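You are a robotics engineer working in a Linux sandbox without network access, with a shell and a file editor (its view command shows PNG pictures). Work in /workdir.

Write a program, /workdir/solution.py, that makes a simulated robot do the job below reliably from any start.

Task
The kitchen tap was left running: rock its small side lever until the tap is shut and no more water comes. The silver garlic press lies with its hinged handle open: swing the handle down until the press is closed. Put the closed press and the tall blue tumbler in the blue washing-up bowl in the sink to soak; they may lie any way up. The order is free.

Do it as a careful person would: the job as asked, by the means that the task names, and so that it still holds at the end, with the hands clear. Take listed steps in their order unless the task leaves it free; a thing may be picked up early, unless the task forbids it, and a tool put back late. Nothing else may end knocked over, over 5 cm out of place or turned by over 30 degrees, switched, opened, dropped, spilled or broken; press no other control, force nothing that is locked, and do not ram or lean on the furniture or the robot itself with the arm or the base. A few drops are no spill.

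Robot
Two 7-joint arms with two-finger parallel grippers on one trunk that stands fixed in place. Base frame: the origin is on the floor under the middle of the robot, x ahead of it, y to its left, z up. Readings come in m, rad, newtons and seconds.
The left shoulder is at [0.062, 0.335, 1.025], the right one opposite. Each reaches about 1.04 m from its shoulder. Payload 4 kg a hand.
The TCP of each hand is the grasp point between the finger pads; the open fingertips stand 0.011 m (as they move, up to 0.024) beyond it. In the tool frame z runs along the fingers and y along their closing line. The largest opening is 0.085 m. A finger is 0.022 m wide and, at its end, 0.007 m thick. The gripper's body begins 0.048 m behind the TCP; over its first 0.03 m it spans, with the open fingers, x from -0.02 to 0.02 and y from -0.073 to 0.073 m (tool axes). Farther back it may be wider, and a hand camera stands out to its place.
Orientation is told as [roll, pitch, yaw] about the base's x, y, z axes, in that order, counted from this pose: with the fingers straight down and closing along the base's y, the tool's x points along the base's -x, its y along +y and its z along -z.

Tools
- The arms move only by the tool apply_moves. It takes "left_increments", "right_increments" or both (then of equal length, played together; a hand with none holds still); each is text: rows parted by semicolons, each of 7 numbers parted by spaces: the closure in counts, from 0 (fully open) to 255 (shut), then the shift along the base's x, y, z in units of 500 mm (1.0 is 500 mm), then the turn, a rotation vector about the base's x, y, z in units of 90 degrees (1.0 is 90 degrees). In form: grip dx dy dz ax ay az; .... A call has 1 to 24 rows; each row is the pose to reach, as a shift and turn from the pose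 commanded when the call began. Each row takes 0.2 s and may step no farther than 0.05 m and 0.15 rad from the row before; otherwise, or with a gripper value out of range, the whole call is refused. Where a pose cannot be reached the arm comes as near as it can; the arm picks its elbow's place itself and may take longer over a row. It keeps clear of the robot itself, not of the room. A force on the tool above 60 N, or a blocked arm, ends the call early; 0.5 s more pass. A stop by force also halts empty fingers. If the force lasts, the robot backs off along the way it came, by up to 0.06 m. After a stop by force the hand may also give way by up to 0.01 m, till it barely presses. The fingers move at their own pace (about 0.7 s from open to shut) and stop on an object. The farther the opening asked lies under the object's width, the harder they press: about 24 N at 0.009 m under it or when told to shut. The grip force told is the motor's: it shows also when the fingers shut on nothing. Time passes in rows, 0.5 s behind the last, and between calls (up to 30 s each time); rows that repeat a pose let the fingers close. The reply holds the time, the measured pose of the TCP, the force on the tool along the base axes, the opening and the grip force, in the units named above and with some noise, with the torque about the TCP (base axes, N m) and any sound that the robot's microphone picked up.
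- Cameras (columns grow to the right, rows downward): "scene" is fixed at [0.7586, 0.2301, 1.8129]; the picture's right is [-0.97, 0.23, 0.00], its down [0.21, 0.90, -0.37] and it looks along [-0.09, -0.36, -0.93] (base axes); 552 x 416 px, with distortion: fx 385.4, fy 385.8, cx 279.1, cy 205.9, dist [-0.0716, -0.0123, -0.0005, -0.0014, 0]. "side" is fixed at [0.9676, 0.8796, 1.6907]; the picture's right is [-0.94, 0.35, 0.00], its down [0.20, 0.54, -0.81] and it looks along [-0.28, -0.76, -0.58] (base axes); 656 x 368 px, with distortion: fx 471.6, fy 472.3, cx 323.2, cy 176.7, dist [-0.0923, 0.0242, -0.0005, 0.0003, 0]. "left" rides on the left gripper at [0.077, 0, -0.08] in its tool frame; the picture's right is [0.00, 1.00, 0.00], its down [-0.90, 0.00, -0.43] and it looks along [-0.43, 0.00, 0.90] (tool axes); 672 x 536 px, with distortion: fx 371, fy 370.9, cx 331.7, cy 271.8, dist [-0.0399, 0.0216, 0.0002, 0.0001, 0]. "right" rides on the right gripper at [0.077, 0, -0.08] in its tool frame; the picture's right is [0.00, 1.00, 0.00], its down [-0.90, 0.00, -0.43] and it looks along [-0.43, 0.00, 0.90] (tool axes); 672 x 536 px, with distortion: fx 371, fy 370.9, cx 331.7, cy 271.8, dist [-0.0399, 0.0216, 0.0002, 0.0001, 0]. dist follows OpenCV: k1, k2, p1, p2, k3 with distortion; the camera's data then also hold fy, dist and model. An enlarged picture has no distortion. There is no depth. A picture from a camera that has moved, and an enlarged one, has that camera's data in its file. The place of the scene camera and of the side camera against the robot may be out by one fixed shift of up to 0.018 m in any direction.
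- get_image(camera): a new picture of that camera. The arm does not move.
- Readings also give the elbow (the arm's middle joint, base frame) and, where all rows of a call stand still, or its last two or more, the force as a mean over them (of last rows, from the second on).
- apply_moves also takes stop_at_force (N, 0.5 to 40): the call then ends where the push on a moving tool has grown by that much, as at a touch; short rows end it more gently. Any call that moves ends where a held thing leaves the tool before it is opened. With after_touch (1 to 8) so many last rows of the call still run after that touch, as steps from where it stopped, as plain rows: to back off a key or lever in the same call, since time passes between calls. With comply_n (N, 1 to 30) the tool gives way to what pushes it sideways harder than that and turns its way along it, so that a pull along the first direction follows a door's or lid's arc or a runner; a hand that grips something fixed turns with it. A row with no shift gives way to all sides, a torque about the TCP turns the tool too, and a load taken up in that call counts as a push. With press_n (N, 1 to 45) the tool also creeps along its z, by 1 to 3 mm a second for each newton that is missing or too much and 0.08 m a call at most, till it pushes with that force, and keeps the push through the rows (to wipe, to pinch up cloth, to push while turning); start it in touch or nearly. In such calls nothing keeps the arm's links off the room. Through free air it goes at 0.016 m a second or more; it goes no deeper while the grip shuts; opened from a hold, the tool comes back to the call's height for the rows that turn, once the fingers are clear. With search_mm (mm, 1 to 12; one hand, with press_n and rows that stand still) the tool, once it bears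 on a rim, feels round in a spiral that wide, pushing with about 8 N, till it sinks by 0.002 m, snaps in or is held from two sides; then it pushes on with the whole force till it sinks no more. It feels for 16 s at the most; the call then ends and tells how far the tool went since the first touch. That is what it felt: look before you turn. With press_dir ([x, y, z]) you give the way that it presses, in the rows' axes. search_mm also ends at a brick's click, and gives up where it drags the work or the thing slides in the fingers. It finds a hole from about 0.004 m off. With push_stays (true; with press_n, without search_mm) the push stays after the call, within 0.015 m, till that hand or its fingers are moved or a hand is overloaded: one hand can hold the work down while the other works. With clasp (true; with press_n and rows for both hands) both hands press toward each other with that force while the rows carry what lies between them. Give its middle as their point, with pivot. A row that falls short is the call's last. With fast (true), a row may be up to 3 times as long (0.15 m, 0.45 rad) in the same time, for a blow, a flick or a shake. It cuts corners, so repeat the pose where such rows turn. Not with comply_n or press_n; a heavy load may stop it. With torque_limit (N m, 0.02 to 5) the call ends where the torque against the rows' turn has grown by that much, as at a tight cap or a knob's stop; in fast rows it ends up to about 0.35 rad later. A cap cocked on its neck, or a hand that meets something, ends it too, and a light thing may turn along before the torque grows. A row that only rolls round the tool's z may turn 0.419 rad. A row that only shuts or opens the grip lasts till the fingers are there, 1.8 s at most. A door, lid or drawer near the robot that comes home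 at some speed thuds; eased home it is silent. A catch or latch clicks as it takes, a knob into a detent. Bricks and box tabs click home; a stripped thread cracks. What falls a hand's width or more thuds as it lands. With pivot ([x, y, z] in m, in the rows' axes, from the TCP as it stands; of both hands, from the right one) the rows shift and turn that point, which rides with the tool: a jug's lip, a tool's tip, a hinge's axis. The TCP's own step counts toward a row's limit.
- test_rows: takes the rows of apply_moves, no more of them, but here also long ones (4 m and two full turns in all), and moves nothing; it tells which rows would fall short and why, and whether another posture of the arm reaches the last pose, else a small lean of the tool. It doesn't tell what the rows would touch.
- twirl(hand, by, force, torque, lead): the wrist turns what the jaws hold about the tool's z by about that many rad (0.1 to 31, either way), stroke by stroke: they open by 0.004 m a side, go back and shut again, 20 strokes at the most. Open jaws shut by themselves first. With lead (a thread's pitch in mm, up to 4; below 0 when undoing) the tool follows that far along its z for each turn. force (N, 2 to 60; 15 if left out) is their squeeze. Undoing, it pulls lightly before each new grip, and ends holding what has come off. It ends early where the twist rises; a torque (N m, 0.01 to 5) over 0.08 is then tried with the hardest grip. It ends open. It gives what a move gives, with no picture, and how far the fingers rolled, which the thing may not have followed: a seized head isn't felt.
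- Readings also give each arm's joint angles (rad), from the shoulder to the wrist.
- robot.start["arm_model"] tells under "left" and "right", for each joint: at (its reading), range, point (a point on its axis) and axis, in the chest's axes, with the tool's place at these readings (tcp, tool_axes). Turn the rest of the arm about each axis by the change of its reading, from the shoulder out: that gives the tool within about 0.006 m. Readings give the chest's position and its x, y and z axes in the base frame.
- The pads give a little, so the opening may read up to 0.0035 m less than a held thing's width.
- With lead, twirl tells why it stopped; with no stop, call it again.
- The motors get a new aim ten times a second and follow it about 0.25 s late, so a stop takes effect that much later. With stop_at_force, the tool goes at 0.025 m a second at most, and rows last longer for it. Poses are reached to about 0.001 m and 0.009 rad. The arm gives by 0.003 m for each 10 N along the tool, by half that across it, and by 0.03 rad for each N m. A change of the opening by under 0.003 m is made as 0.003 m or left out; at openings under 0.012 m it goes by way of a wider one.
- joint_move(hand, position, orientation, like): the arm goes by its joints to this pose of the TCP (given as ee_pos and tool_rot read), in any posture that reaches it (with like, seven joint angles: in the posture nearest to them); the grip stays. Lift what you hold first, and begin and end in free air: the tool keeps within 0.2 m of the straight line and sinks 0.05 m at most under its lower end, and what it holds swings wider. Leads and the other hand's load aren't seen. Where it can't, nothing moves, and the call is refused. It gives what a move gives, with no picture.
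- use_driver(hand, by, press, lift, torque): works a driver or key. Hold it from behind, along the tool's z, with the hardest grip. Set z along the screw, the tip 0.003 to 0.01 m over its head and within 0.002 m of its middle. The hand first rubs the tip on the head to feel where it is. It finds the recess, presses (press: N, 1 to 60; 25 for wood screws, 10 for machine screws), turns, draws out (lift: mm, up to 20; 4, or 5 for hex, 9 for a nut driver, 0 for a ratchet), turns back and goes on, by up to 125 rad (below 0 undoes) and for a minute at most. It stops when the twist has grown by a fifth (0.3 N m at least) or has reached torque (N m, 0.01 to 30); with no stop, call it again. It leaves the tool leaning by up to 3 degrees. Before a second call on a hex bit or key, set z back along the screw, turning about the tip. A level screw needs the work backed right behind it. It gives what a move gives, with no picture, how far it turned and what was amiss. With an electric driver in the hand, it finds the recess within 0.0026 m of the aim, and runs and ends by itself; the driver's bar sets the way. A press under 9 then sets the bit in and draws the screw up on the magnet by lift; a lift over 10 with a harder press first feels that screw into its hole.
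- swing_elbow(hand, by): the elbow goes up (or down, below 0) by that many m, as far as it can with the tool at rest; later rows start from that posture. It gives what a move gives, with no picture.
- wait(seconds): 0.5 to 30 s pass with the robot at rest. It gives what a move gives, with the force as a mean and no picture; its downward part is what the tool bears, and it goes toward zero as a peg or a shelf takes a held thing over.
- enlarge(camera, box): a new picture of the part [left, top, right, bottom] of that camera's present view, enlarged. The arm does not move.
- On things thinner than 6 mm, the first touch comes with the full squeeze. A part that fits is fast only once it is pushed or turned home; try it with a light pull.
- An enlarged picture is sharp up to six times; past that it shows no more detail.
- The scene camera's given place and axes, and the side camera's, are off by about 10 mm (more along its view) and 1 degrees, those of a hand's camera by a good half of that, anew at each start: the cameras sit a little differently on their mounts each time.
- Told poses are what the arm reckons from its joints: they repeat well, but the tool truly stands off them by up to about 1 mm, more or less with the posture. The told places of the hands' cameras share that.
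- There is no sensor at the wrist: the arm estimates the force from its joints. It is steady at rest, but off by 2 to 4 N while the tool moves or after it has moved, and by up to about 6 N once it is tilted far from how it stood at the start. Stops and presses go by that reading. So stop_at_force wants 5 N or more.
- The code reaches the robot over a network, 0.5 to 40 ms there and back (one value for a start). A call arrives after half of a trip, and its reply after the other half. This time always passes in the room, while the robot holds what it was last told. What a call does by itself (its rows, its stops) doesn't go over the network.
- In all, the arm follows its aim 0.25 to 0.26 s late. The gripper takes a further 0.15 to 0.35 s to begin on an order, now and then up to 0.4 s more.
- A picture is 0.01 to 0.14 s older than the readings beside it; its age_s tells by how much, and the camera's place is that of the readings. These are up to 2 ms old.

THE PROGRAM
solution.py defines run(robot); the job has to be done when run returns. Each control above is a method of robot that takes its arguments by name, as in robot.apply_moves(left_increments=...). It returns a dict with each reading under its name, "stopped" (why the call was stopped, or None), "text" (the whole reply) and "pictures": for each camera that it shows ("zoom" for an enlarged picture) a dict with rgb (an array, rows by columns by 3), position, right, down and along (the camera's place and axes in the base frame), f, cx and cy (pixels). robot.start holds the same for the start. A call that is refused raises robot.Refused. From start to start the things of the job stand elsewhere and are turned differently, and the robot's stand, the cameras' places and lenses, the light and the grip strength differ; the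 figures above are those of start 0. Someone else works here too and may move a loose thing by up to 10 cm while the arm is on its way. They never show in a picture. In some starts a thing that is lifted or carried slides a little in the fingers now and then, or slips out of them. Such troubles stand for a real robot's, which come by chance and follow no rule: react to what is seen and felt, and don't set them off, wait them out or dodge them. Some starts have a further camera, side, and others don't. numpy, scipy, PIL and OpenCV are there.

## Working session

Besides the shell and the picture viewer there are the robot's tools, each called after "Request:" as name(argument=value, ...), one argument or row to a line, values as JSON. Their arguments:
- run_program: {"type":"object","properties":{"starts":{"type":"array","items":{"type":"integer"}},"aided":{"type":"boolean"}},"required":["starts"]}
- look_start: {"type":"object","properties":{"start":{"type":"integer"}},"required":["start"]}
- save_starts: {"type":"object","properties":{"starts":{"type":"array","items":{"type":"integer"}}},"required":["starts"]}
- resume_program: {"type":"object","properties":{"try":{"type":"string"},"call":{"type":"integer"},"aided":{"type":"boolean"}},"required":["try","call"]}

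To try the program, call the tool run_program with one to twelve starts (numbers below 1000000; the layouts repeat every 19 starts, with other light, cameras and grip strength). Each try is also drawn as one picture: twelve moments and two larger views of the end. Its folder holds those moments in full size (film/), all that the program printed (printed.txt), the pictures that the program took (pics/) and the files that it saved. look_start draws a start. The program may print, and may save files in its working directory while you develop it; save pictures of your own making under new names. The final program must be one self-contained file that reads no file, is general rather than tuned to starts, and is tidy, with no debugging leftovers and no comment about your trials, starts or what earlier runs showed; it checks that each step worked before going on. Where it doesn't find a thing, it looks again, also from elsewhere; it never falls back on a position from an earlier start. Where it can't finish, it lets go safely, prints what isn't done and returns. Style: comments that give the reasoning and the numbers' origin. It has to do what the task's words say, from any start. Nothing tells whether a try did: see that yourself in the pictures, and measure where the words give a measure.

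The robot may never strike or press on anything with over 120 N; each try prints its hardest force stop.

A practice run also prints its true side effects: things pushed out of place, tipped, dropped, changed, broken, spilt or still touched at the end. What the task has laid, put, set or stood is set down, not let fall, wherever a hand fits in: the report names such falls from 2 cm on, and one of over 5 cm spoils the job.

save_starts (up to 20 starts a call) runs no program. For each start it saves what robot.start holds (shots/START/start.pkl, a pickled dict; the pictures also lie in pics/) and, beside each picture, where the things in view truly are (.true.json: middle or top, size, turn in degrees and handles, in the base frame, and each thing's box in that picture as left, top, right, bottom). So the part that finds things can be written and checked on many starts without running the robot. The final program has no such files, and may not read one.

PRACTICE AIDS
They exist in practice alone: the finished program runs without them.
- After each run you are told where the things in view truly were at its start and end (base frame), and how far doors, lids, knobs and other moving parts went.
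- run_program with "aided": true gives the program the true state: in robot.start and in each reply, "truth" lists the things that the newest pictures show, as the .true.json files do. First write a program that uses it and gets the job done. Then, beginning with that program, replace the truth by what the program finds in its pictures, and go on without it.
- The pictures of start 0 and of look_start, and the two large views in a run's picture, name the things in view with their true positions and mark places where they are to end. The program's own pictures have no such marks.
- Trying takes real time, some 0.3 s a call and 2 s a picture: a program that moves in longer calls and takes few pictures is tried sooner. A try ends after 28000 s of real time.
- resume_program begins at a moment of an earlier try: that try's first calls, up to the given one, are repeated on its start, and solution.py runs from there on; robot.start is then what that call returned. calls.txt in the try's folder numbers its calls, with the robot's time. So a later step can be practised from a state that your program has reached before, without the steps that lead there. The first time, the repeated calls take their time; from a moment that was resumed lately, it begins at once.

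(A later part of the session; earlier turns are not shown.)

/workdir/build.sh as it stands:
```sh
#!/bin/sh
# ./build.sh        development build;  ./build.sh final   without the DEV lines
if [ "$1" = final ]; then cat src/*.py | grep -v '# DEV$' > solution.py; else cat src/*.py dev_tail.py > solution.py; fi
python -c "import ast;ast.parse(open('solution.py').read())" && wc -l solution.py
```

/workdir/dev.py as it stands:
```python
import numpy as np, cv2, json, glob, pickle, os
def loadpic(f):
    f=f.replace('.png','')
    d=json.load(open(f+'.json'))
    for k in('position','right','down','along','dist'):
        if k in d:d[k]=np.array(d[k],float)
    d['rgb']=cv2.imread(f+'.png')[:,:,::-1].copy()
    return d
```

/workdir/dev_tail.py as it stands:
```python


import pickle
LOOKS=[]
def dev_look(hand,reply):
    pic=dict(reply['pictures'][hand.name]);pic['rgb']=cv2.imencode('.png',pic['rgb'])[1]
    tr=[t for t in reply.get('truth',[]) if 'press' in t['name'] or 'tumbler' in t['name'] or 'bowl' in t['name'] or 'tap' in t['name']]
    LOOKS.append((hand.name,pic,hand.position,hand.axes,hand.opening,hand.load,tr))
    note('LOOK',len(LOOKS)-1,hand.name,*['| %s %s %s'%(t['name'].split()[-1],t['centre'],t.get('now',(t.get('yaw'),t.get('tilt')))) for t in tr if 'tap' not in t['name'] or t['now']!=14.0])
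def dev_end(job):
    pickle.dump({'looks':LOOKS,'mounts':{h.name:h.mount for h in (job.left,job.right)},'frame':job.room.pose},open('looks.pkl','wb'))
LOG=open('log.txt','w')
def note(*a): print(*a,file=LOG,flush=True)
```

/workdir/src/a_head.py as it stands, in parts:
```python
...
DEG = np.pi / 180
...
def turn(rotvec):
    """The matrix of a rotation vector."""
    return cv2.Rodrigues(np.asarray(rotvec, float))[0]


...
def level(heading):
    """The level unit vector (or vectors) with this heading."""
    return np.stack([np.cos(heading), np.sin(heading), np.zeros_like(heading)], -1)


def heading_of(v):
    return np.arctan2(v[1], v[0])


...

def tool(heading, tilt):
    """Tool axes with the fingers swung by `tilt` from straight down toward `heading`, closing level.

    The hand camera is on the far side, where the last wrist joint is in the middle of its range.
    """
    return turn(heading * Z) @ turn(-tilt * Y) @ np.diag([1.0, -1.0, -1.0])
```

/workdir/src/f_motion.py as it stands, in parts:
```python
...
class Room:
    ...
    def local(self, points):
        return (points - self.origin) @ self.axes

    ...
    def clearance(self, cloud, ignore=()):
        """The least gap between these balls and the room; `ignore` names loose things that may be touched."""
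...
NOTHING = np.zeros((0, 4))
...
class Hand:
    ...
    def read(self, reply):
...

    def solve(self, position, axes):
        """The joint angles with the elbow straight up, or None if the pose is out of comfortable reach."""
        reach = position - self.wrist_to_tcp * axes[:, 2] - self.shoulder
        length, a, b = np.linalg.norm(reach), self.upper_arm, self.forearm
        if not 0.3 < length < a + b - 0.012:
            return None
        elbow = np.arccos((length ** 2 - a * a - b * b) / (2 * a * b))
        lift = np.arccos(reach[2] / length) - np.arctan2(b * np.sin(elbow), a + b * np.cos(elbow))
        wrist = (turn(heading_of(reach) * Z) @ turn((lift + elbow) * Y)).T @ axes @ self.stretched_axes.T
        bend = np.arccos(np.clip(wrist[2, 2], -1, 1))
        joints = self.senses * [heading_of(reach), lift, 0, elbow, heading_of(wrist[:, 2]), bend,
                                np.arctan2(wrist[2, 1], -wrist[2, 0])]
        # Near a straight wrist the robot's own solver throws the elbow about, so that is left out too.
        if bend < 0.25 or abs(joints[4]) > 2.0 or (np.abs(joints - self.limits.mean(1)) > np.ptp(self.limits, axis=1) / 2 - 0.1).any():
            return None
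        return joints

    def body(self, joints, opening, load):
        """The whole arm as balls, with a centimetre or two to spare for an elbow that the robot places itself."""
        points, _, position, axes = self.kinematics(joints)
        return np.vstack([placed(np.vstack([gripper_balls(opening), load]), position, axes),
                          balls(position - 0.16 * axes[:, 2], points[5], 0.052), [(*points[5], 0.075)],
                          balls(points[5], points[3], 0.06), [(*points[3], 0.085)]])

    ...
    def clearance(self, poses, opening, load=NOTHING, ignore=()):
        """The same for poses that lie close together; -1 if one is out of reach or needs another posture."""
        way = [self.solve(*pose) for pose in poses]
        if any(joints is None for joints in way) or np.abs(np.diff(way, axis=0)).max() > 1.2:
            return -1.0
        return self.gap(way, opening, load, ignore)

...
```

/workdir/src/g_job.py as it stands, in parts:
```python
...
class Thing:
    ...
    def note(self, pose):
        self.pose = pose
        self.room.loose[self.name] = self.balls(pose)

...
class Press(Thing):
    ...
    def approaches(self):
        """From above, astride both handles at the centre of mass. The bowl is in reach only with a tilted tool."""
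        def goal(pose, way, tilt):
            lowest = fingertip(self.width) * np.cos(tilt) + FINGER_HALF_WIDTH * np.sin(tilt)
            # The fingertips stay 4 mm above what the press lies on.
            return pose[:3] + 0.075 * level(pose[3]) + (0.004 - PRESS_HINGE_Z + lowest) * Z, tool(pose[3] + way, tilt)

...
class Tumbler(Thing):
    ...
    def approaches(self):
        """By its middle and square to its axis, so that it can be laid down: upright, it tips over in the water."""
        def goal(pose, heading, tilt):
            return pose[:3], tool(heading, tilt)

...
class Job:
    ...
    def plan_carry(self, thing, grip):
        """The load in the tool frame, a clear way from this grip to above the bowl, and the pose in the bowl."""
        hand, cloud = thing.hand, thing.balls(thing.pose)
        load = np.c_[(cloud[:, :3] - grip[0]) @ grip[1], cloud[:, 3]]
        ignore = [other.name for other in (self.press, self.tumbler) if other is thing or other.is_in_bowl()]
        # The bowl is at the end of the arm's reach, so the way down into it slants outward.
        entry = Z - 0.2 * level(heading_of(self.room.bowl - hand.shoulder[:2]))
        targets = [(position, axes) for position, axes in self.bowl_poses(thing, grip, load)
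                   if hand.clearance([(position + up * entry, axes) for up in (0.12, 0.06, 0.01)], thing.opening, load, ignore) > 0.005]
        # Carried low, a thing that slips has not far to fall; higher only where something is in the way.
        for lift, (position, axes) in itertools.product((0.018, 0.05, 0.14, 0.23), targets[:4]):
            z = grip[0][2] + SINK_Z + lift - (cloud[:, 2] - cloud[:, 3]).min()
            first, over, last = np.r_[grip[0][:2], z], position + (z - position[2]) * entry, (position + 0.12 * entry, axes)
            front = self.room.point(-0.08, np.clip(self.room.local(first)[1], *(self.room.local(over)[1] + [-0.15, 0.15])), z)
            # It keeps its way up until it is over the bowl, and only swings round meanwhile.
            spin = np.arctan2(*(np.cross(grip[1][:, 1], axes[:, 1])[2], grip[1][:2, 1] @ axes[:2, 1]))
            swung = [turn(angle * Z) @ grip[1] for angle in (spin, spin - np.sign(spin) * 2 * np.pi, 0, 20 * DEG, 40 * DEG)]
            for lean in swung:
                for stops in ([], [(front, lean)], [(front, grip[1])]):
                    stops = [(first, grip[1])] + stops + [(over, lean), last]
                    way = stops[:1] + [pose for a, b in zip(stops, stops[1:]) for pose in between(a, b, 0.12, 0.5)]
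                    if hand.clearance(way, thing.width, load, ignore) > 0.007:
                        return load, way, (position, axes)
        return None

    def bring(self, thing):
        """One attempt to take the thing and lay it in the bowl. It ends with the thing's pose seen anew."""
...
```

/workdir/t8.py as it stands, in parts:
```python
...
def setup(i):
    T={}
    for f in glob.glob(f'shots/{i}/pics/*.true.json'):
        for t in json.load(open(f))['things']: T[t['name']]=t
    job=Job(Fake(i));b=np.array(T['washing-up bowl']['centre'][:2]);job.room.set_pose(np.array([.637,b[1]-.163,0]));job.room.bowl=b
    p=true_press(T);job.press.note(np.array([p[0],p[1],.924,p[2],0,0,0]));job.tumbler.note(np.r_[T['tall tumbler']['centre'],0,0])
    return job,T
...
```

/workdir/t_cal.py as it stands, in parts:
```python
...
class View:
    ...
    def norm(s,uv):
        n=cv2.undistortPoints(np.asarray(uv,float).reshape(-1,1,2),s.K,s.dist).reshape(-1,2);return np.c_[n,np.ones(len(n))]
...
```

```bash
cd /workdir && cat > t9.py <<'EOF'
from t8 import *
for i,k in ((1,0),(9,0),(9,3)):
  job,T=setup(i);th=job.tumbler;hand=th.hand
  job.press.note(np.r_[job.room.bowl-.084*level(.4)[:2],.759,.4,0,0,0])
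  ap=list(th.approaches())[k];grip=ap.goal(th.pose)
  way=[(grip[0]+s*ap.back,grip[1]) for s in (*ap.stages,.004)]
  print(i,k,hand.clearance(way,th.opening,ignore=[th.name]),[None if hand.solve(*w) is None else hand.solve(*w).round(1) for w in way])
  old=hand.clearance;n=[0]
  def cl(poses,opening,load=NOTHING,ignore=()):
    r=old(poses,opening,load,ignore)
    if len(poses)>3 and n[0]<4:
        n[0]+=1
        print('way',round(r,3))
        for p in poses:
            q=hand.solve(*p)
            print('    ',job.room.local(p[0]).round(2),round(heading_of(p[1][:,2])/DEG),round(np.arccos(-p[1][2,2])/DEG),None if q is None else (q.round(1),round(job.room.clearance(hand.body(q,opening,load),ignore),3)))
    return r
  hand.clearance=cl
  if k or i==1: job.plan_carry(th,grip)
EOF
python t9.py | cut -c1-150
```

```text
1 0 0.06025959747679856 [array([-0.7,  0.7,  0. ,  1.9, -1.2,  1.6,  2.7]), array([-0.6,  0.7,  0. ,  2. , -1.4,  1.5,  2.7]), array([-0.4,  0.7,  0. 
way -1.0
     [-0.09  0.51  1.02] -67 82 (array([-0.4,  0.7,  0. ,  2. , -1.5,  1.5,  2.7]), np.float64(0.021))
     [-0.05  0.45  1.02] -39 82 None
     [-0.01  0.38  1.02] -11 82 None
     [0.03 0.32 1.02] 17 82 (array([ 0.9,  0.8,  0. ,  1.6,  1.8,  1.2, -2.5]), np.float64(0.026))
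     [0.07 0.25 1.02] 44 82 None
     [0.11 0.19 1.02] 72 82 None
     [0.11 0.18 1.  ] 65 60 None
     [0.12 0.18 0.97] 50 40 None
     [0.12 0.18 0.94] 17 26 None
     [0.13 0.18 0.92] -35 28 (array([ 0.6,  1.1,  0. ,  0.5, -0. ,  1. , -1.8]), np.float64(0.041))
way -1.0
     [-0.09  0.51  1.02] -67 82 (array([-0.4,  0.7,  0. ,  2. , -1.5,  1.5,  2.7]), np.float64(0.021))
     [-0.09  0.48  1.02] -39 82 None
     [-0.09  0.44  1.02] -11 82 None
     [-0.08  0.41  1.02] 17 82 (array([ 1. ,  0.6,  0. ,  2.1,  1.8,  1.3, -2.8]), np.float64(0.021))
     [-0.08  0.37  1.02] 44 82 (array([ 1. ,  0.9,  0. ,  1.5,  1.3,  1.6, -2.4]), np.float64(0.021))
     [-0.08  0.34  1.02] 72 82 None
     [-0.02  0.29  1.02] 72 82 None
     [0.05 0.24 1.02] 72 82 None
     [0.11 0.19 1.02] 72 82 None
     [0.11 0.18 1.  ] 65 60 None
     [0.12 0.18 0.97] 50 40 None
     [0.12 0.18 0.94] 17 26 None
     [0.13 0.18 0.92] -35 28 (array([ 0.6,  1.1,  0. ,  0.5, -0. ,  1. , -1.8]), np.float64(0.041))
way -1.0
     [-0.09  0.51  1.02] -67 82 (array([-0.4,  0.7,  0. ,  2. , -1.5,  1.5,  2.7]), np.float64(0.021))
     [-0.09  0.42  1.02] -67 82 (array([-0.2,  0.7,  0. ,  2.1, -1.7,  1.4,  2.7]), np.float64(0.021))
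     [-0.08  0.34  1.02] -67 82 (array([ 0. ,  0.7,  0. ,  2.1, -1.9,  1.3,  2.8]), np.float64(0.021))
     [-0.04  0.31  1.02] -39 82 None
     [-0.    0.28  1.02] -11 82 None
     [0.03 0.25 1.02] 17 82 (array([ 1. ,  0.9,  0. ,  1.4,  1.7,  1.3, -2.3]), np.float64(0.028))
     [0.07 0.22 1.02] 44 82 None
     [0.11 0.19 1.02] 72 82 None
     [0.11 0.18 1.  ] 65 60 None
     [0.12 0.18 0.97] 50 40 None
     [0.12 0.18 0.94] 17 26 None
     [0.13 0.18 0.92] -35 28 (array([ 0.6,  1.1,  0. ,  0.5, -0. ,  1. , -1.8]), np.float64(0.041))
way -1.0
     [-0.09  0.51  1.02] -67 82 (array([-0.4,  0.7,  0. ,  2. , -1.5,  1.5,  2.7]), np.float64(0.021))
     [-0.05  0.45  1.02] -39 82 None
     [-0.01  0.38  1.02] -11 82 None
     [0.03 0.32 1.02] 17 82 (array([ 0.9,  0.8,  0. ,  1.6,  1.8,  1.2, -2.5]), np.float64(0.026))
     [0.07 0.25 1.02] 44 82 None
     [0.11 0.19 1.02] 72 82 None
     [0.11 0.18 1.  ] 65 60 None
     [0.12 0.18 0.97] 50 40 None
     [0.12 0.18 0.94] 17 26 None
     [0.13 0.18 0.92] -35 28 (array([ 0.6,  1.1,  0. ,  0.5, -0. ,  1. , -1.8]), np.float64(0.041))
9 0 -1.0 [None, None, array([-1. ,  1.1,  0. ,  1.1, -1.1,  1.9,  2.3])]
9 3 0.06540351900480183 [array([-1.2,  1. ,  0. ,  1.2, -1.1,  1.9,  2.3]), array([-1.1,  1. ,  0. ,  1.3, -1.2,  1.8,  2.4]), array([-1. ,  0.9,  0. 
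way -1.0
     [-0.09  0.66  1.02] -52 82 (array([-1. ,  0.9,  0. ,  1.4, -1.2,  1.7,  2.4]), np.float64(0.021))
     [-0.05  0.56  1.02] -25 82 (array([-0.8,  0.6,  0. ,  2.1, -1.8,  1.3,  2.8]), np.float64(0.02))
     [-0.01  0.47  1.02] 3 82 None
     [0.03 0.37 1.02] 30 82 (array([ 0.6,  0.7,  0. ,  2. ,  2. ,  1.2, -2.7]), np.float64(0.025))
     [0.07 0.27 1.02] 58 82 (array([ 0.7,  1.1,  0. ,  1.1,  1.4,  1.6, -2.1]), np.float64(0.051))
     [0.11 0.18 1.02] 85 82 None
     [0.11 0.18 1.  ] 77 60 None
     [0.12 0.17 0.97] 63 40 None
     [0.12 0.17 0.94] 29 26 (array([ 0.5,  1. ,  0. ,  0.7,  0.4,  1.2, -2.1]), np.float64(0.058))
     [0.13 0.17 0.92] -22 28 (array([ 0.3,  0.8,  0. ,  1.1, -0. ,  0.7, -1.8]), np.float64(0.041))
way -1.0
     [-0.09  0.66  1.02] -52 82 (array([-1. ,  0.9,  0. ,  1.4, -1.2,  1.7,  2.4]), np.float64(0.021))
     [-0.09  0.59  1.02] -25 82 (array([-0.9,  0.6,  0. ,  2.2, -1.7,  1.4,  2.8]), np.float64(0.021))
     [-0.09  0.53  1.02] 3 82 None
     [-0.08  0.46  1.02] 30 82 None
     [-0.08  0.39  1.02] 58 82 (array([ 0.7,  0.7,  0. ,  1.9,  1.4,  1.5, -2.6]), np.float64(0.021))
     [-0.08  0.33  1.02] 85 82 None
     [0.01 0.25 1.02] 85 82 None
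     [0.11 0.18 1.02] 85 82 None
     [0.11 0.18 1.  ] 77 60 None
     [0.12 0.17 0.97] 63 40 None
     [0.12 0.17 0.94] 29 26 (array([ 0.5,  1. ,  0. ,  0.7,  0.4,  1.2, -2.1]), np.float64(0.058))
     [0.13 0.17 0.92] -22 28 (array([ 0.3,  0.8,  0. ,  1.1, -0. ,  0.7, -1.8]), np.float64(0.041))
way -1.0
     [-0.09  0.66  1.02] -52 82 (array([-1. ,  0.9,  0. ,  1.4, -1.2,  1.7,  2.4]), np.float64(0.021))
     [-0.09  0.55  1.02] -52 82 (array([-0.9,  0.8,  0. ,  1.8, -1.3,  1.6,  2.6]), np.float64(0.021))
     [-0.08  0.44  1.02] -52 82 (array([-0.7,  0.7,  0. ,  2. , -1.5,  1.5,  2.7]), np.float64(0.021))
     [-0.08  0.33  1.02] -52 82 (array([-0.4,  0.6,  0. ,  2.2, -1.7,  1.4,  2.8]), np.float64(0.021))
     [-0.04  0.3   1.02] -25 82 None
     [-0.01  0.27  1.02] 3 82 None
     [0.03 0.24 1.02] 30 82 (array([ 0.8,  0.8,  0. ,  1.7,  1.7,  1.3, -2.5]), np.float64(0.027))
     [0.07 0.21 1.02] 58 82 (array([ 0.8,  1.2,  0. ,  0.8,  1.4,  1.7, -2. ]), np.float64(0.053))
     [0.11 0.18 1.02] 85 82 None
     [0.11 0.18 1.  ] 77 60 None
     [0.12 0.17 0.97] 63 40 None
     [0.12 0.17 0.94] 29 26 (array([ 0.5,  1. ,  0. ,  0.7,  0.4,  1.2, -2.1]), np.float64(0.058))
     [0.13 0.17 0.92] -22 28 (array([ 0.3,  0.8,  0. ,  1.1, -0. ,  0.7, -1.8]), np.float64(0.041))
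way -1.0
     [-0.09  0.66  1.02] -52 82 (array([-1. ,  0.9,  0. ,  1.4, -1.2,  1.7,  2.4]), np.float64(0.021))
     [-0.05  0.56  1.02] -25 82 (array([-0.8,  0.6,  0. ,  2.1, -1.8,  1.3,  2.8]), np.float64(0.02))
     [-0.01  0.47  1.02] 3 82 None
     [0.03 0.37 1.02] 30 82 (array([ 0.6,  0.7,  0. ,  2. ,  2. ,  1.2, -2.7]), np.float64(0.025))
     [0.07 0.27 1.02] 58 82 (array([ 0.7,  1.1,  0. ,  1.1,  1.4,  1.6, -2.1]), np.float64(0.051))
     [0.11 0.18 1.02] 85 82 None
     [0.11 0.18 1.  ] 77 60 None
     [0.12 0.17 0.97] 63 40 None
     [0.12 0.17 0.94] 29 26 (array([ 0.5,  1. ,  0. ,  0.7,  0.4,  1.2, -2.1]), np.float64(0.058))
     [0.13 0.17 0.92] -22 28 (array([ 0.3,  0.8,  0. ,  1.1, -0. ,  0.7, -1.8]), np.float64(0.041))
```

```bash
cd /workdir && python - <<'EOF'
s=open('src/a_head.py').read()
s=s.replace('''def tool(heading, tilt):
    """Tool axes with the fingers swung by `tilt` from straight down toward `heading`, closing level.

    The hand camera is on the far side, where the last wrist joint is in the middle of its range.
    """
    return turn(heading * Z) @ turn(-tilt * Y) @ np.diag([1.0, -1.0, -1.0])
''','''def tool(heading, tilt, twist=0.0):
    """Tool axes with the fingers swung by `tilt` from straight down toward `heading`, and twisted about themselves.

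    Untwisted they close level, and the hand camera is on the far side: the last joint is then in mid-range.
    """
    return turn(heading * Z) @ turn(-tilt * Y) @ np.diag([1.0, -1.0, -1.0]) @ turn(twist * Z)


def tool_angles(axes):
    """The heading, tilt and twist of these tool axes."""
    return np.array([heading_of(axes[:, 2]), np.arccos(-axes[2, 2]), np.arctan2(-axes[2, 1], axes[2, 0])])
''')
open('src/a_head.py','w').write(s)
s=open('src/f_motion.py').read()
s+='''

def swing(start, end):
    """The same in long steps, with heading, tilt and twist each changing evenly: the wrist then stays on the near side."""
    a, b = (np.r_[position, tool_angles(axes)] for position, axes in (start, end))
    count = int(np.ceil(max(np.linalg.norm((b - a)[:3]) / 0.12, np.abs(b - a)[3:].max() / 0.5, 1)))
    return [(row[:3], tool(*row[3:])) for row in np.linspace(a, b, count + 1)[1:]]
'''
open('src/f_motion.py','w').write(s)
s=open('src/g_job.py').read()
a=s.index("            # It keeps its way up until");b=s.index("        return None\n\n    def bring")
s=s[:a]+'''            # It keeps its way up until it is over the bowl, and only swings round meanwhile.
            spin = heading_of(axes[:, 2]) - heading_of(grip[1][:, 2])
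            for lean in (turn(share * spin * Z) @ grip[1] for share in (1.0, 0.3, 0.0)):
                for stops in ([], [(front, lean)], [(front, grip[1])]):
                    stops = [(first, grip[1])] + stops + [(over, lean), last]
                    way = stops[:1] + [pose for a, b in zip(stops, stops[1:]) for pose in swing(a, b)]
                    if hand.clearance(way, thing.width, load, ignore) > 0.007:
                        return load, way, (position, axes)
'''+s[b:]
open('src/g_job.py','w').write(s)
EOF
python -c "
from sv import *
print(tool_angles(tool(.3,.5,1.2)),tool_angles(tool(-2.3,1.5,-2.2)))"
python t7.py $(seq 0 18) | cut -c1-170
```

```text
[0.3 0.5 1.2] [-2.3  1.5 -2.2]
0 gar opt 0 lift 0.021 n 6 tgt hd 29 tilt 25 q [ 0.6 -0.   0.8  0. ] 0.0s | tum opt 0 lift 0.021 n 7 tgt hd -13 tilt 21 q [0.9 0.1 0.8 1.7] 0.1s
1 gar opt 0 lift 0.021 n 5 tgt hd 15 tilt 25 q [ 1.2 -0.   0.5  0. ] 0.1s | tum opt 0 lift 0.233 n 8 tgt hd -35 tilt 28 q [ 0.4 -0.   0.9 -1.8] 0.1s
2 gar opt 1 lift 0.021 n 8 tgt hd 22 tilt 25 q [ 0.9  0.   0.6 -0. ] 0.1s | tum opt 0 lift 0.021 n 9 tgt hd -19 tilt 21 q [0.6 0.1 0.9 1.8] 0.1s
3 gar opt 0 lift 0.021 n 5 tgt hd 25 tilt 25 q [ 0.9  0.   0.6 -0. ] 0.0s | tum opt 3 lift 0.143 n 10 tgt hd -16 tilt 21 q [0.8 0.1 0.8 1.7] 0.2s
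4 gar opt 0 lift 0.021 n 6 tgt hd 29 tilt 25 q [ 0.7 -0.   0.7  0. ] 0.0s | tum opt 0 lift 0.021 n 7 tgt hd -13 tilt 21 q [0.9 0.1 0.8 1.7] 0.1s
5 gar opt 0 lift 0.021 n 8 tgt hd 29 tilt 25 q [ 0.6  0.   0.8 -0. ] 0.0s | tum opt 0 lift 0.021 n 8 tgt hd -13 tilt 21 q [0.9 0.1 0.8 1.7] 0.1s
6 gar opt 0 lift 0.021 n 9 tgt hd 22 tilt 25 q [ 0.9  0.   0.6 -0. ] 0.1s | tum opt 0 lift 0.021 n 10 tgt hd -19 tilt 21 q [0.6 0.1 0.9 1.8] 0.1s
7 gar opt 0 lift 0.021 n 6 tgt hd 22 tilt 25 q [ 0.9 -0.   0.6  0. ] 0.0s | tum opt 2 lift 0.021 n 10 tgt hd -19 tilt 21 q [0.6 0.1 0.9 1.8] 0.1s
8 gar opt 0 lift 0.021 n 6 tgt hd 29 tilt 25 q [ 0.7 -0.   0.7  0. ] 0.0s | tum opt 0 lift 0.021 n 7 tgt hd -13 tilt 21 q [0.9 0.1 0.8 1.7] 0.1s
9 gar opt 0 lift 0.021 n 6 tgt hd 29 tilt 25 q [ 0.6 -0.   0.8 -0. ] 0.0s | tum opt 3 lift 0.143 n 10 tgt hd -13 tilt 21 q [0.9 0.1 0.8 1.7] 0.2s
10 gar opt 0 lift 0.021 n 5 tgt hd 29 tilt 25 q [0.7 0.  0.7 0. ] 0.0s | tum opt 0 lift 0.021 n 9 tgt hd -13 tilt 21 q [0.9 0.1 0.8 1.7] 0.1s
11 gar opt 1 lift 0.021 n 7 tgt hd 29 tilt 25 q [ 0.7 -0.   0.7  0. ] 0.1s | tum opt 2 lift 0.053 n 9 tgt hd -13 tilt 21 q [0.9 0.1 0.8 1.7] 0.2s
12 gar opt 5 lift 0.021 n 10 tgt hd 25 tilt 18 q [ 0.6 -0.   0.9 -0. ] 0.1s | tum opt 0 lift 0.021 n 7 tgt hd -16 tilt 21 q [0.8 0.1 0.8 1.7] 0.1s
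13 gar opt 0 lift 0.021 n 9 tgt hd 29 tilt 25 q [ 0.7  0.   0.7 -0. ] 0.1s | tum opt 2 lift 0.053 n 9 tgt hd -13 tilt 21 q [0.9 0.1 0.8 1.7] 0.2s
14 gar opt 0 lift 0.021 n 5 tgt hd 29 tilt 25 q [ 0.7  0.   0.7 -0. ] 0.0s | tum opt 2 lift 0.053 n 9 tgt hd -13 tilt 21 q [0.9 0.1 0.8 1.7] 0.2s
15 gar opt 0 lift 0.021 n 6 tgt hd 22 tilt 25 q [ 0.9  0.   0.6 -0. ] 0.0s | tum opt 0 lift 0.021 n 9 tgt hd -19 tilt 21 q [0.6 0.1 0.9 1.8] 0.1s
16 gar opt 0 lift 0.021 n 5 tgt hd 29 tilt 25 q [ 0.7  0.   0.7 -0. ] 0.0s | tum opt 0 lift 0.021 n 9 tgt hd -13 tilt 21 q [0.9 0.1 0.8 1.7] 0.1s
17 gar opt 1 lift 0.021 n 7 tgt hd 29 tilt 25 q [ 0.7 -0.   0.7  0. ] 0.0s | tum opt 0 lift 0.021 n 9 tgt hd -13 tilt 21 q [0.9 0.1 0.8 1.7] 0.1s
18 gar opt 0 lift 0.021 n 8 tgt hd 22 tilt 25 q [ 1.  -0.   0.6 -0. ] 0.1s | tum opt 0 lift 0.021 n 8 tgt hd -19 tilt 21 q [0.6 0.1 0.9 1.8] 0.1s
```

```bash
cd /workdir && cat > t9.py <<'EOF'
from t8 import *
import inspect
src=open('src/f_motion.py').read()
a=src.index('    def solve');b=src.index('    def body')
code='class H:\n'+src[a:b].replace('return None','pass').replace('(length ** 2 - a * a - b * b) / (2 * a * b)','min(1,(length ** 2 - a * a - b * b) / (2 * a * b))')
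exec(code)
for i,k in ((1,0),(9,3),(11,2)):
  job,T=setup(i);th=job.tumbler;hand=th.hand
  job.press.note(np.r_[job.room.bowl-.084*level(.4)[:2],.759,.4,0,0,0])
  ap=list(th.approaches())[k];grip=ap.goal(th.pose)
  old=hand.clearance;n=[0]
  def cl(poses,opening,load=NOTHING,ignore=()):
    r=old(poses,opening,load,ignore)
    if len(poses)>3:
      n[0]+=1
      if n[0] in ((7,) if i!=1 else (16,)):
        print(i,'way',round(r,3))
        for p in poses:
            q=H.solve(hand,*p)
            print('    ',job.room.local(p[0]).round(2),(tool_angles(p[1])/DEG).round(),hand.solve(*p) is not None,q.round(1),round(job.room.clearance(hand.body(q,opening,load),ignore),3))
    return r
  hand.clearance=cl
  job.plan_carry(th,grip)
EOF
python t9.py | cut -c1-150
```

```text
1 way -1.0
     [-0.09  0.51  1.02] [-67.  82.  -0.] True [-0.4  0.7  0.   2.  -1.5  1.5  2.7] 0.021
     [-0.04  0.43  1.02] [-67.  82.  -0.] True [-0.2  0.7  0.   1.9 -1.7  1.4  2.6] 0.018
     [0.01 0.35 1.02] [-67.  82.  -0.] True [-0.   0.8  0.   1.8 -1.8  1.2  2.6] 0.019
     [0.06 0.27 1.02] [-67.  82.  -0.] True [ 0.1  0.8  0.   1.6 -1.9  1.1  2.5] 0.033
     [0.11 0.19 1.02] [-67.  82.  -0.] True [ 0.3  1.   0.   1.3 -1.9  1.   2.3] 0.023
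     [0.11 0.18 1.  ] [-55.  69. -26.] True [ 0.4  0.9  0.   1.4 -1.9  0.6  1.7] 0.048
     [0.12 0.18 0.97] [-43.  55. -53.] False [ 0.5  0.8  0.   1.3 -1.2  0.2  0.4] 0.044
     [0.12 0.18 0.94] [-32.  42. -79.] True [ 0.6  0.9  0.   1.   0.   0.5 -1.4] 0.056
     [0.13 0.18 0.92] [ -20.   28. -105.] True [ 0.6  1.1  0.   0.5  0.1  1.1 -2.1] 0.037
9 way -1.0
     [-0.09  0.66  1.02] [-52.  82.  -0.] True [-1.   0.9  0.   1.4 -1.2  1.7  2.4] 0.021
     [-0.05  0.56  1.02] [-52.  82.  -0.] True [-0.8  0.8  0.   1.6 -1.3  1.6  2.5] 0.02
     [-0.01  0.47  1.02] [-52.  82.  -0.] True [-0.6  0.8  0.   1.8 -1.5  1.4  2.5] 0.018
     [0.03 0.37 1.02] [-52.  82.  -0.] True [-0.4  0.7  0.   1.8 -1.7  1.3  2.6] 0.026
     [0.07 0.27 1.02] [-52.  82.  -0.] True [-0.2  0.8  0.   1.8 -1.9  1.2  2.6] 0.053
     [0.11 0.18 1.02] [-52.  82.  -0.] False [ 0.   0.8  0.   1.7 -2.1  1.1  2.6] 0.076
     [0.11 0.18 1.  ] [-45.  69. -26.] False [ 0.1  0.7  0.   1.7 -2.   0.7  2. ] 0.053
     [0.12 0.17 0.97] [-37.  55. -53.] True [ 0.2  0.7  0.   1.6 -1.7  0.4  1.1] 0.044
     [0.12 0.17 0.94] [-30.  42. -79.] True [ 0.3  0.7  0.   1.4 -0.5  0.3 -0.7] 0.053
     [0.13 0.17 0.92] [ -22.   28. -105.] True [ 0.3  0.8  0.   1.1 -0.   0.7 -1.8] 0.041
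11 way -1.0
     [-0.07  0.6   1.02] [-60.  82.  -0.] True [-0.9  0.9  0.   1.4 -1.2  1.7  2.4] 0.021
     [-0.03  0.49  1.02] [-60.  82.  -0.] True [-0.7  0.8  0.   1.6 -1.3  1.6  2.5] 0.018
     [0.02 0.39 1.02] [-60.  82.  -0.] True [-0.5  0.8  0.   1.7 -1.5  1.4  2.5] 0.021
     [0.06 0.28 1.02] [-60.  82.  -0.] True [-0.2  0.8  0.   1.7 -1.7  1.3  2.5] 0.048
     [0.11 0.18 1.02] [-60.  82.  -0.] True [-0.   0.9  0.   1.5 -1.9  1.1  2.4] 0.057
     [0.11 0.18 1.  ] [-51.  69. -26.] True [ 0.1  0.7  0.   1.6 -1.8  0.8  1.9] 0.052
     [0.12 0.17 0.97] [-41.  55. -53.] True [ 0.2  0.7  0.   1.6 -1.6  0.4  1. ] 0.042
     [0.12 0.17 0.94] [-32.  42. -79.] True [ 0.3  0.7  0.   1.4 -0.6  0.4 -0.6] 0.052
     [0.13 0.17 0.92] [ -22.   28. -105.] True [ 0.3  0.8  0.   1.1 -0.   0.7 -1.8] 0.041
```

```bash
cd /workdir && python - <<'EOF'
s=open('src/f_motion.py').read()
s=s.replace("abs(joints[4]) > 2.0","abs(joints[4]) > 2.3")
a=s.index("def swing")
s=s[:a]+'''def swing(start, end):
    """The same in long steps and by the tool's angles. The tilt leads, which keeps the wrist bent and in reach."""
    a, b = (np.r_[position, tool_angles(axes)] for position, axes in (start, end))
    count = int(np.ceil(max(np.linalg.norm((b - a)[:3]) / 0.12, np.abs(b - a)[3:].max() / 0.45, 1)))
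    lag = 1 + abs(b[4] - a[4])
    rows = [a + (b - a) * (k / count) ** np.array([1, 1, 1, lag, 1, 1]) for k in range(1, count + 1)]
    return [(row[:3], tool(*row[3:])) for row in rows]
'''
open('src/f_motion.py','w').write(s)
EOF
python t7.py $(seq 0 18) | cut -c1-170
```

```text
0 gar opt 0 lift 0.021 n 6 tgt hd 29 tilt 25 q [ 0.6 -0.   0.8  0. ] 0.0s | tum opt 0 lift 0.021 n 8 tgt hd -22 tilt 28 q [ 1.1 -0.   0.5 -1.8] 0.1s
1 gar opt 0 lift 0.021 n 5 tgt hd 15 tilt 25 q [ 1.2 -0.   0.5  0. ] 0.1s | tum opt 0 lift 0.021 n 10 tgt hd -35 tilt 28 q [ 0.4 -0.   0.9 -1.8] 0.1s
2 gar opt 1 lift 0.021 n 8 tgt hd 22 tilt 25 q [ 0.9  0.   0.6 -0. ] 0.1s | tum opt 0 lift 0.021 n 10 tgt hd -29 tilt 28 q [ 0.9 -0.   0.6 -1.8] 0.1s
3 gar opt 0 lift 0.021 n 5 tgt hd 25 tilt 25 q [ 0.9  0.   0.6 -0. ] 0.0s | tum opt 3 lift 0.021 n 11 tgt hd -31 tilt 21 q [ 0.8 -0.1  0.8 -1.7] 0.1s
4 gar opt 0 lift 0.021 n 6 tgt hd 29 tilt 25 q [ 0.7 -0.   0.7  0. ] 0.0s | tum opt 0 lift 0.021 n 8 tgt hd -22 tilt 28 q [ 1.1 -0.   0.5 -1.8] 0.1s
5 gar opt 0 lift 0.021 n 8 tgt hd 29 tilt 25 q [ 0.6  0.   0.8 -0. ] 0.0s | tum opt 0 lift 0.021 n 9 tgt hd -22 tilt 28 q [ 1.1 -0.   0.5 -1.8] 0.1s
6 gar opt 0 lift 0.021 n 7 tgt hd 22 tilt 25 q [ 0.9  0.   0.6 -0. ] 0.0s | tum opt 0 lift 0.021 n 11 tgt hd -29 tilt 28 q [ 0.9 -0.   0.6 -1.8] 0.1s
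7 gar opt 0 lift 0.021 n 6 tgt hd 22 tilt 25 q [ 0.9 -0.   0.6  0. ] 0.0s | tum opt 2 lift 0.021 n 11 tgt hd -29 tilt 28 q [ 0.9 -0.   0.6 -1.8] 0.1s
8 gar opt 0 lift 0.021 n 6 tgt hd 29 tilt 25 q [ 0.7 -0.   0.7  0. ] 0.0s | tum opt 0 lift 0.021 n 8 tgt hd -22 tilt 28 q [ 1.1 -0.   0.5 -1.8] 0.1s
9 gar opt 0 lift 0.021 n 6 tgt hd 29 tilt 25 q [ 0.6 -0.   0.8 -0. ] 0.0s | tum opt 3 lift 0.021 n 11 tgt hd -27 tilt 21 q [ 0.9 -0.1  0.8 -1.7] 0.1s
10 gar opt 0 lift 0.021 n 5 tgt hd 29 tilt 25 q [0.7 0.  0.7 0. ] 0.0s | tum opt 0 lift 0.021 n 10 tgt hd -22 tilt 28 q [ 1.1 -0.   0.5 -1.8] 0.1s
11 gar opt 1 lift 0.021 n 7 tgt hd 29 tilt 25 q [ 0.7 -0.   0.7  0. ] 0.0s | tum opt 2 lift 0.021 n 10 tgt hd -22 tilt 28 q [ 1.1 -0.   0.5 -1.8] 0.1s
12 gar opt 5 lift 0.021 n 11 tgt hd 25 tilt 18 q [ 0.6 -0.   0.9 -0. ] 0.1s | tum opt 0 lift 0.021 n 8 tgt hd -26 tilt 28 q [ 1.  -0.   0.6 -1.8] 0.1s
13 gar opt 0 lift 0.021 n 9 tgt hd 29 tilt 25 q [ 0.7  0.   0.7 -0. ] 0.1s | tum opt 2 lift 0.021 n 10 tgt hd -22 tilt 28 q [ 1.1 -0.   0.5 -1.8] 0.1s
14 gar opt 0 lift 0.021 n 6 tgt hd 29 tilt 25 q [ 0.7  0.   0.7 -0. ] 0.0s | tum opt 2 lift 0.021 n 10 tgt hd -22 tilt 28 q [ 1.1 -0.   0.5 -1.8] 0.1s
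15 gar opt 0 lift 0.021 n 6 tgt hd 22 tilt 25 q [ 0.9  0.   0.6 -0. ] 0.0s | tum opt 0 lift 0.021 n 10 tgt hd -29 tilt 28 q [ 0.9 -0.   0.6 -1.8] 0.1s
16 gar opt 0 lift 0.021 n 5 tgt hd 29 tilt 25 q [ 0.7  0.   0.7 -0. ] 0.0s | tum opt 0 lift 0.021 n 10 tgt hd -22 tilt 28 q [ 1.1 -0.   0.5 -1.8] 0.1s
17 gar opt 1 lift 0.021 n 7 tgt hd 29 tilt 25 q [ 0.7 -0.   0.7  0. ] 0.0s | tum opt 0 lift 0.021 n 10 tgt hd -22 tilt 28 q [ 1.1 -0.   0.5 -1.8] 0.1s
18 gar opt 0 lift 0.021 n 9 tgt hd 22 tilt 25 q [ 1.  -0.   0.6 -0. ] 0.1s | tum opt 0 lift 0.021 n 9 tgt hd -29 tilt 28 q [ 0.9 -0.   0.6 -1.8] 0.1s
```

```bash
cd /workdir && ./build.sh
```

```text
1271 solution.py
```

Request:
run_program(
  starts=[0,1],
  aided=true,
)

```text
start 0: the program ran to its end; ended at 203 s after 82 calls; force stops 0; side effects: none; picture: runs/012_start0/film.png
truly, at the start (base frame, m): kitchen tap middle [0.948, -0.101, 0.965], turned to 14.0 degrees (shut 0.0, open 40.0); garlic press handle middle [0.587, -0.25, 0.988], turned to 59.9 degrees (shut 0.0, open 115.0); garlic press middle [0.549, -0.286, 0.916], turned -47.0 degrees; washing-up bowl middle [0.785, 0.065, 0.798], turned 180.0 degrees; tall tumbler middle [0.548, 0.212, 1.003], turned 176.0 degrees; floral tea towel middle [0.585, -0.522, 1.213], its own corners [[0.584, -0.535, 1.485], [0.655, -0.552, 1.194], [0.596, -0.524, 0.989], [0.491, -0.556, 1.106]], 11% lying open; small pot holder middle [0.576, -0.544, 1.361], its own corners [[0.575, -0.545, 1.424], [0.522, -0.529, 1.361], [0.577, -0.541, 1.301], [0.631, -0.542, 1.363]], 34% lying open
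truly, at the end (base frame, m): kitchen tap middle [0.942, -0.101, 0.958], turned to -0.0 degrees (shut 0.0, open 40.0); garlic press handle middle [0.795, 0.072, 0.764], turned to -0.0 degrees (shut 0.0, open 115.0); garlic press middle [0.783, 0.065, 0.751], turned -61.0 degrees; washing-up bowl middle [0.785, 0.065, 0.798], turned 180.0 degrees; tall tumbler middle [0.785, 0.064, 0.803], turned -7.0 degrees; floral tea towel middle [0.585, -0.522, 1.213], its own corners [[0.584, -0.535, 1.485], [0.655, -0.552, 1.194], [0.596, -0.524, 0.989], [0.491, -0.556, 1.106]], 11% lying open; small pot holder middle [0.576, -0.544, 1.361], its own corners [[0.575, -0.545, 1.424], [0.522, -0.529, 1.361], [0.577, -0.541, 1.301], [0.631, -0.542, 1.363]], 34% lying open; mug middle [0.717, 0.48, 0.952], turned 140.0 degrees; pot holder middle [0.769, -0.532, 1.402], its own corners [[0.769, -0.535, 1.487], [0.708, -0.506, 1.397], [0.772, -0.548, 1.323], [0.821, -0.493, 1.397]], 40% lying open; sponge middle [0.798, -0.382, 1.008]
truly, parts that move: kitchen tap turns from 0 (shut) to 40 (open) degrees: 14 at the start, -0 to 14 on the way, -0 at the end; garlic press handle turns from 0 (shut) to 115 (open) degrees: 59.9 at the start, -0 to 59.9 on the way, -0 at the end; hand soap bottle pump slides from 0 (shut) to 14 (open) mm: -0 at the start, -0 to -0 on the way, -0 at the end; dish soap bottle pump slides from 0 (shut) to 14 (open) mm: -0 at the start, -0 to -0 on the way, -0 at the end

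start 1: the program ran to its end; ended at 191 s after 83 calls; force stops 0; side effects: none; picture: runs/012_start1/film.png
truly, at the start (base frame, m): kitchen tap middle [0.948, -0.301, 0.965], turned to 14.0 degrees (shut 0.0, open 40.0); garlic press handle middle [0.51, -0.301, 0.988], turned to 59.9 degrees (shut 0.0, open 115.0); garlic press middle [0.523, -0.25, 0.916], turned 166.0 degrees; washing-up bowl middle [0.785, -0.135, 0.798], turned 180.0 degrees; tall tumbler middle [0.546, 0.213, 1.003], turned 35.0 degrees; mug middle [0.717, 0.28, 0.952], turned 140.0 degrees
truly, at the end (base frame, m): kitchen tap middle [0.942, -0.301, 0.958], turned to -0.0 degrees (shut 0.0, open 40.0); garlic press handle middle [0.772, -0.138, 0.764], turned to -0.0 degrees (shut 0.0, open 115.0); garlic press middle [0.784, -0.134, 0.751], turned 105.0 degrees; washing-up bowl middle [0.785, -0.135, 0.798], turned 180.0 degrees; tall tumbler middle [0.773, -0.132, 0.802], turned 162.0 degrees; floral tea towel middle [0.584, -0.722, 1.213], its own corners [[0.584, -0.735, 1.485], [0.654, -0.752, 1.194], [0.595, -0.724, 0.989], [0.491, -0.756, 1.106]], 11% lying open; mug middle [0.717, 0.28, 0.952], turned 140.0 degrees
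truly, parts that move: kitchen tap turns from 0 (shut) to 40 (open) degrees: 14 at the start, -0 to 14 on the way, -0 at the end; garlic press handle turns from 0 (shut) to 115 (open) degrees: 59.9 at the start, -0 to 59.9 on the way, -0 at the end; hand soap bottle pump slides from 0 (shut) to 14 (open) mm: -0 at the start, -0 to -0 on the way, -0 at the end; dish soap bottle pump slides from 0 (shut) to 14 (open) mm: -0 at the start, -0 to -0 on the way, -0 at the end
```

View /workdir/runs/012_start0/film.png

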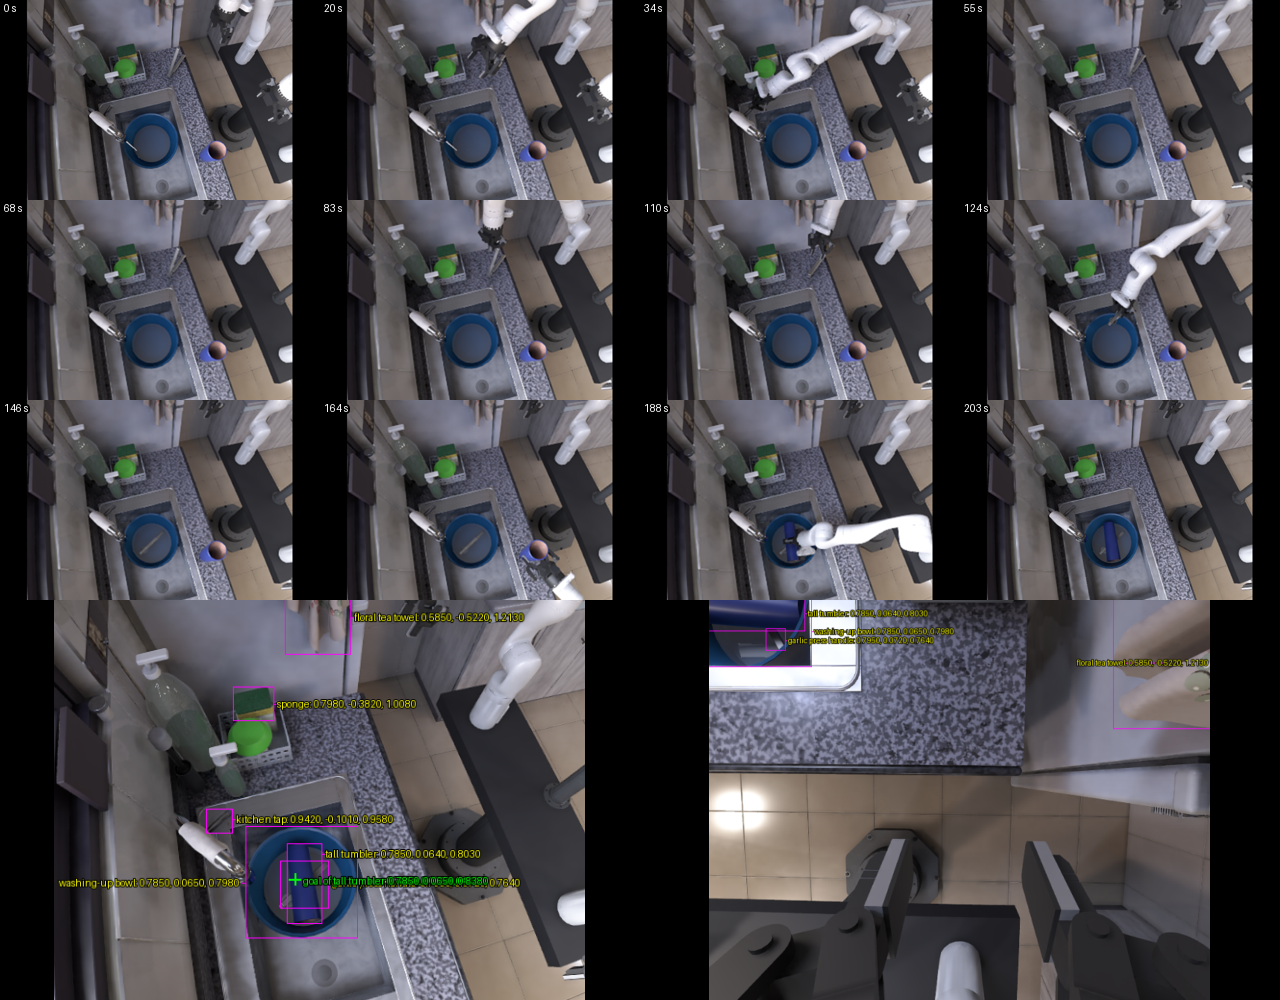

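```bash
cd /workdir && for s in 0 1; do cat runs/012_start$s/printed.txt; grep -E "FOUND|STOP|set down|FAIL|refus|lever|stream|sound|heard" runs/012_start$s/log.txt | cut -c1-200; done
```

```text
lever [14.   0.5] 0.91
stream 0.7006421771810245
lever [0.5 0.5] 0.73
stream 0.13410646136550838
FOUND garlic press [ 0.6089 -0.2293  0.924   3.8947  0.      0.      1.1092]
FOUND tumbler [0.5491 0.2126 1.003  0.     0.    ]
   t 94.2 right [ 0.5266 -0.3082  0.9601] w 0.0000 [-0. -0.  2.] [ 0.1  0.4  0.   1.6 -0.   1.1 -2.4] STOP stopped in row 24 (right hand): the force on the tool changed by as much as was asked; the
   t 133.3 right [0.7906 0.0696 0.7682] w 0.0178 [-1. -1.  2.] [ 0.5  1.3  0.   0.6 -0.   0.8  0. ] STOP stopped in row 14 (right hand): the force on the tool changed by as much as was asked; the
set down [-0.0005 -0.0003  0.0003]
FOUND garlic press [ 0.8558  0.1048  0.759   3.6513  0.      0.     -0.0154]
   t 188.4 left [0.7815 0.0654 0.8055] w 0.0651 [ 2. -0.  2.] [ 0.3  1.  -0.   1.1 -0.   0.5 -1.8] STOP stopped in row 13 (left hand): the force on the tool changed by as much as was asked; the 
set down [-0.0033  0.001   0.0075]
FOUND tumbler [0.7845 0.0643 0.8056 1.4816 1.5308]
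lever [13. -0.] 0.93
stream 0.8229530178015981
   t 34.9 right [ 0.9172 -0.3074  0.9997] w 0.0000 [ 5. -2.  3.] [-0.   0.9 -0.   1.  -0.1  0.4  0.2] STOP stopped in row 17 (right hand): the force on the tool changed by as much as was asked; the
lever [-1. -1.] 0.79
stream 0.15507930847443024
FOUND garlic press [ 0.5016 -0.3323  0.924   1.3254  0.      0.      1.0871]
FOUND tumbler [0.545  0.2116 1.003  0.     0.    ]
   t 89.5 right [ 0.5308 -0.22    0.96  ] w 0.0000 [2. 1. 3.] [ 0.2  0.5 -0.1  1.5  0.   1.2  1.1] STOP stopped in row 24 (right hand): the force on the tool changed by as much as was asked; the
   t 119.9 right [ 0.7742 -0.1364  0.7675] w 0.0180 [3. 0. 0.] [ 0.3  1.   0.   1.2 -0.   0.5  0. ] STOP stopped in row 14 (right hand): the force on the tool changed by as much as was asked; the
set down [-0.0009 -0.0002 -0.0004]
FOUND garlic press [ 0.7009 -0.1554  0.759   0.2603  0.      0.      0.0009]
   t 177.3 left [ 0.7822 -0.1349  0.8063] w 0.0653 [-1. -1.  0.] [ 0.6  1.3  0.   0.5 -0.1  0.9 -1.8] STOP stopped in row 14 (left hand): the force on the tool changed by as much as was asked; the 
set down [-0.0024  0.0013  0.0083]
FOUND tumbler [ 0.7735 -0.1329  0.8057  1.2803  1.5272]
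```

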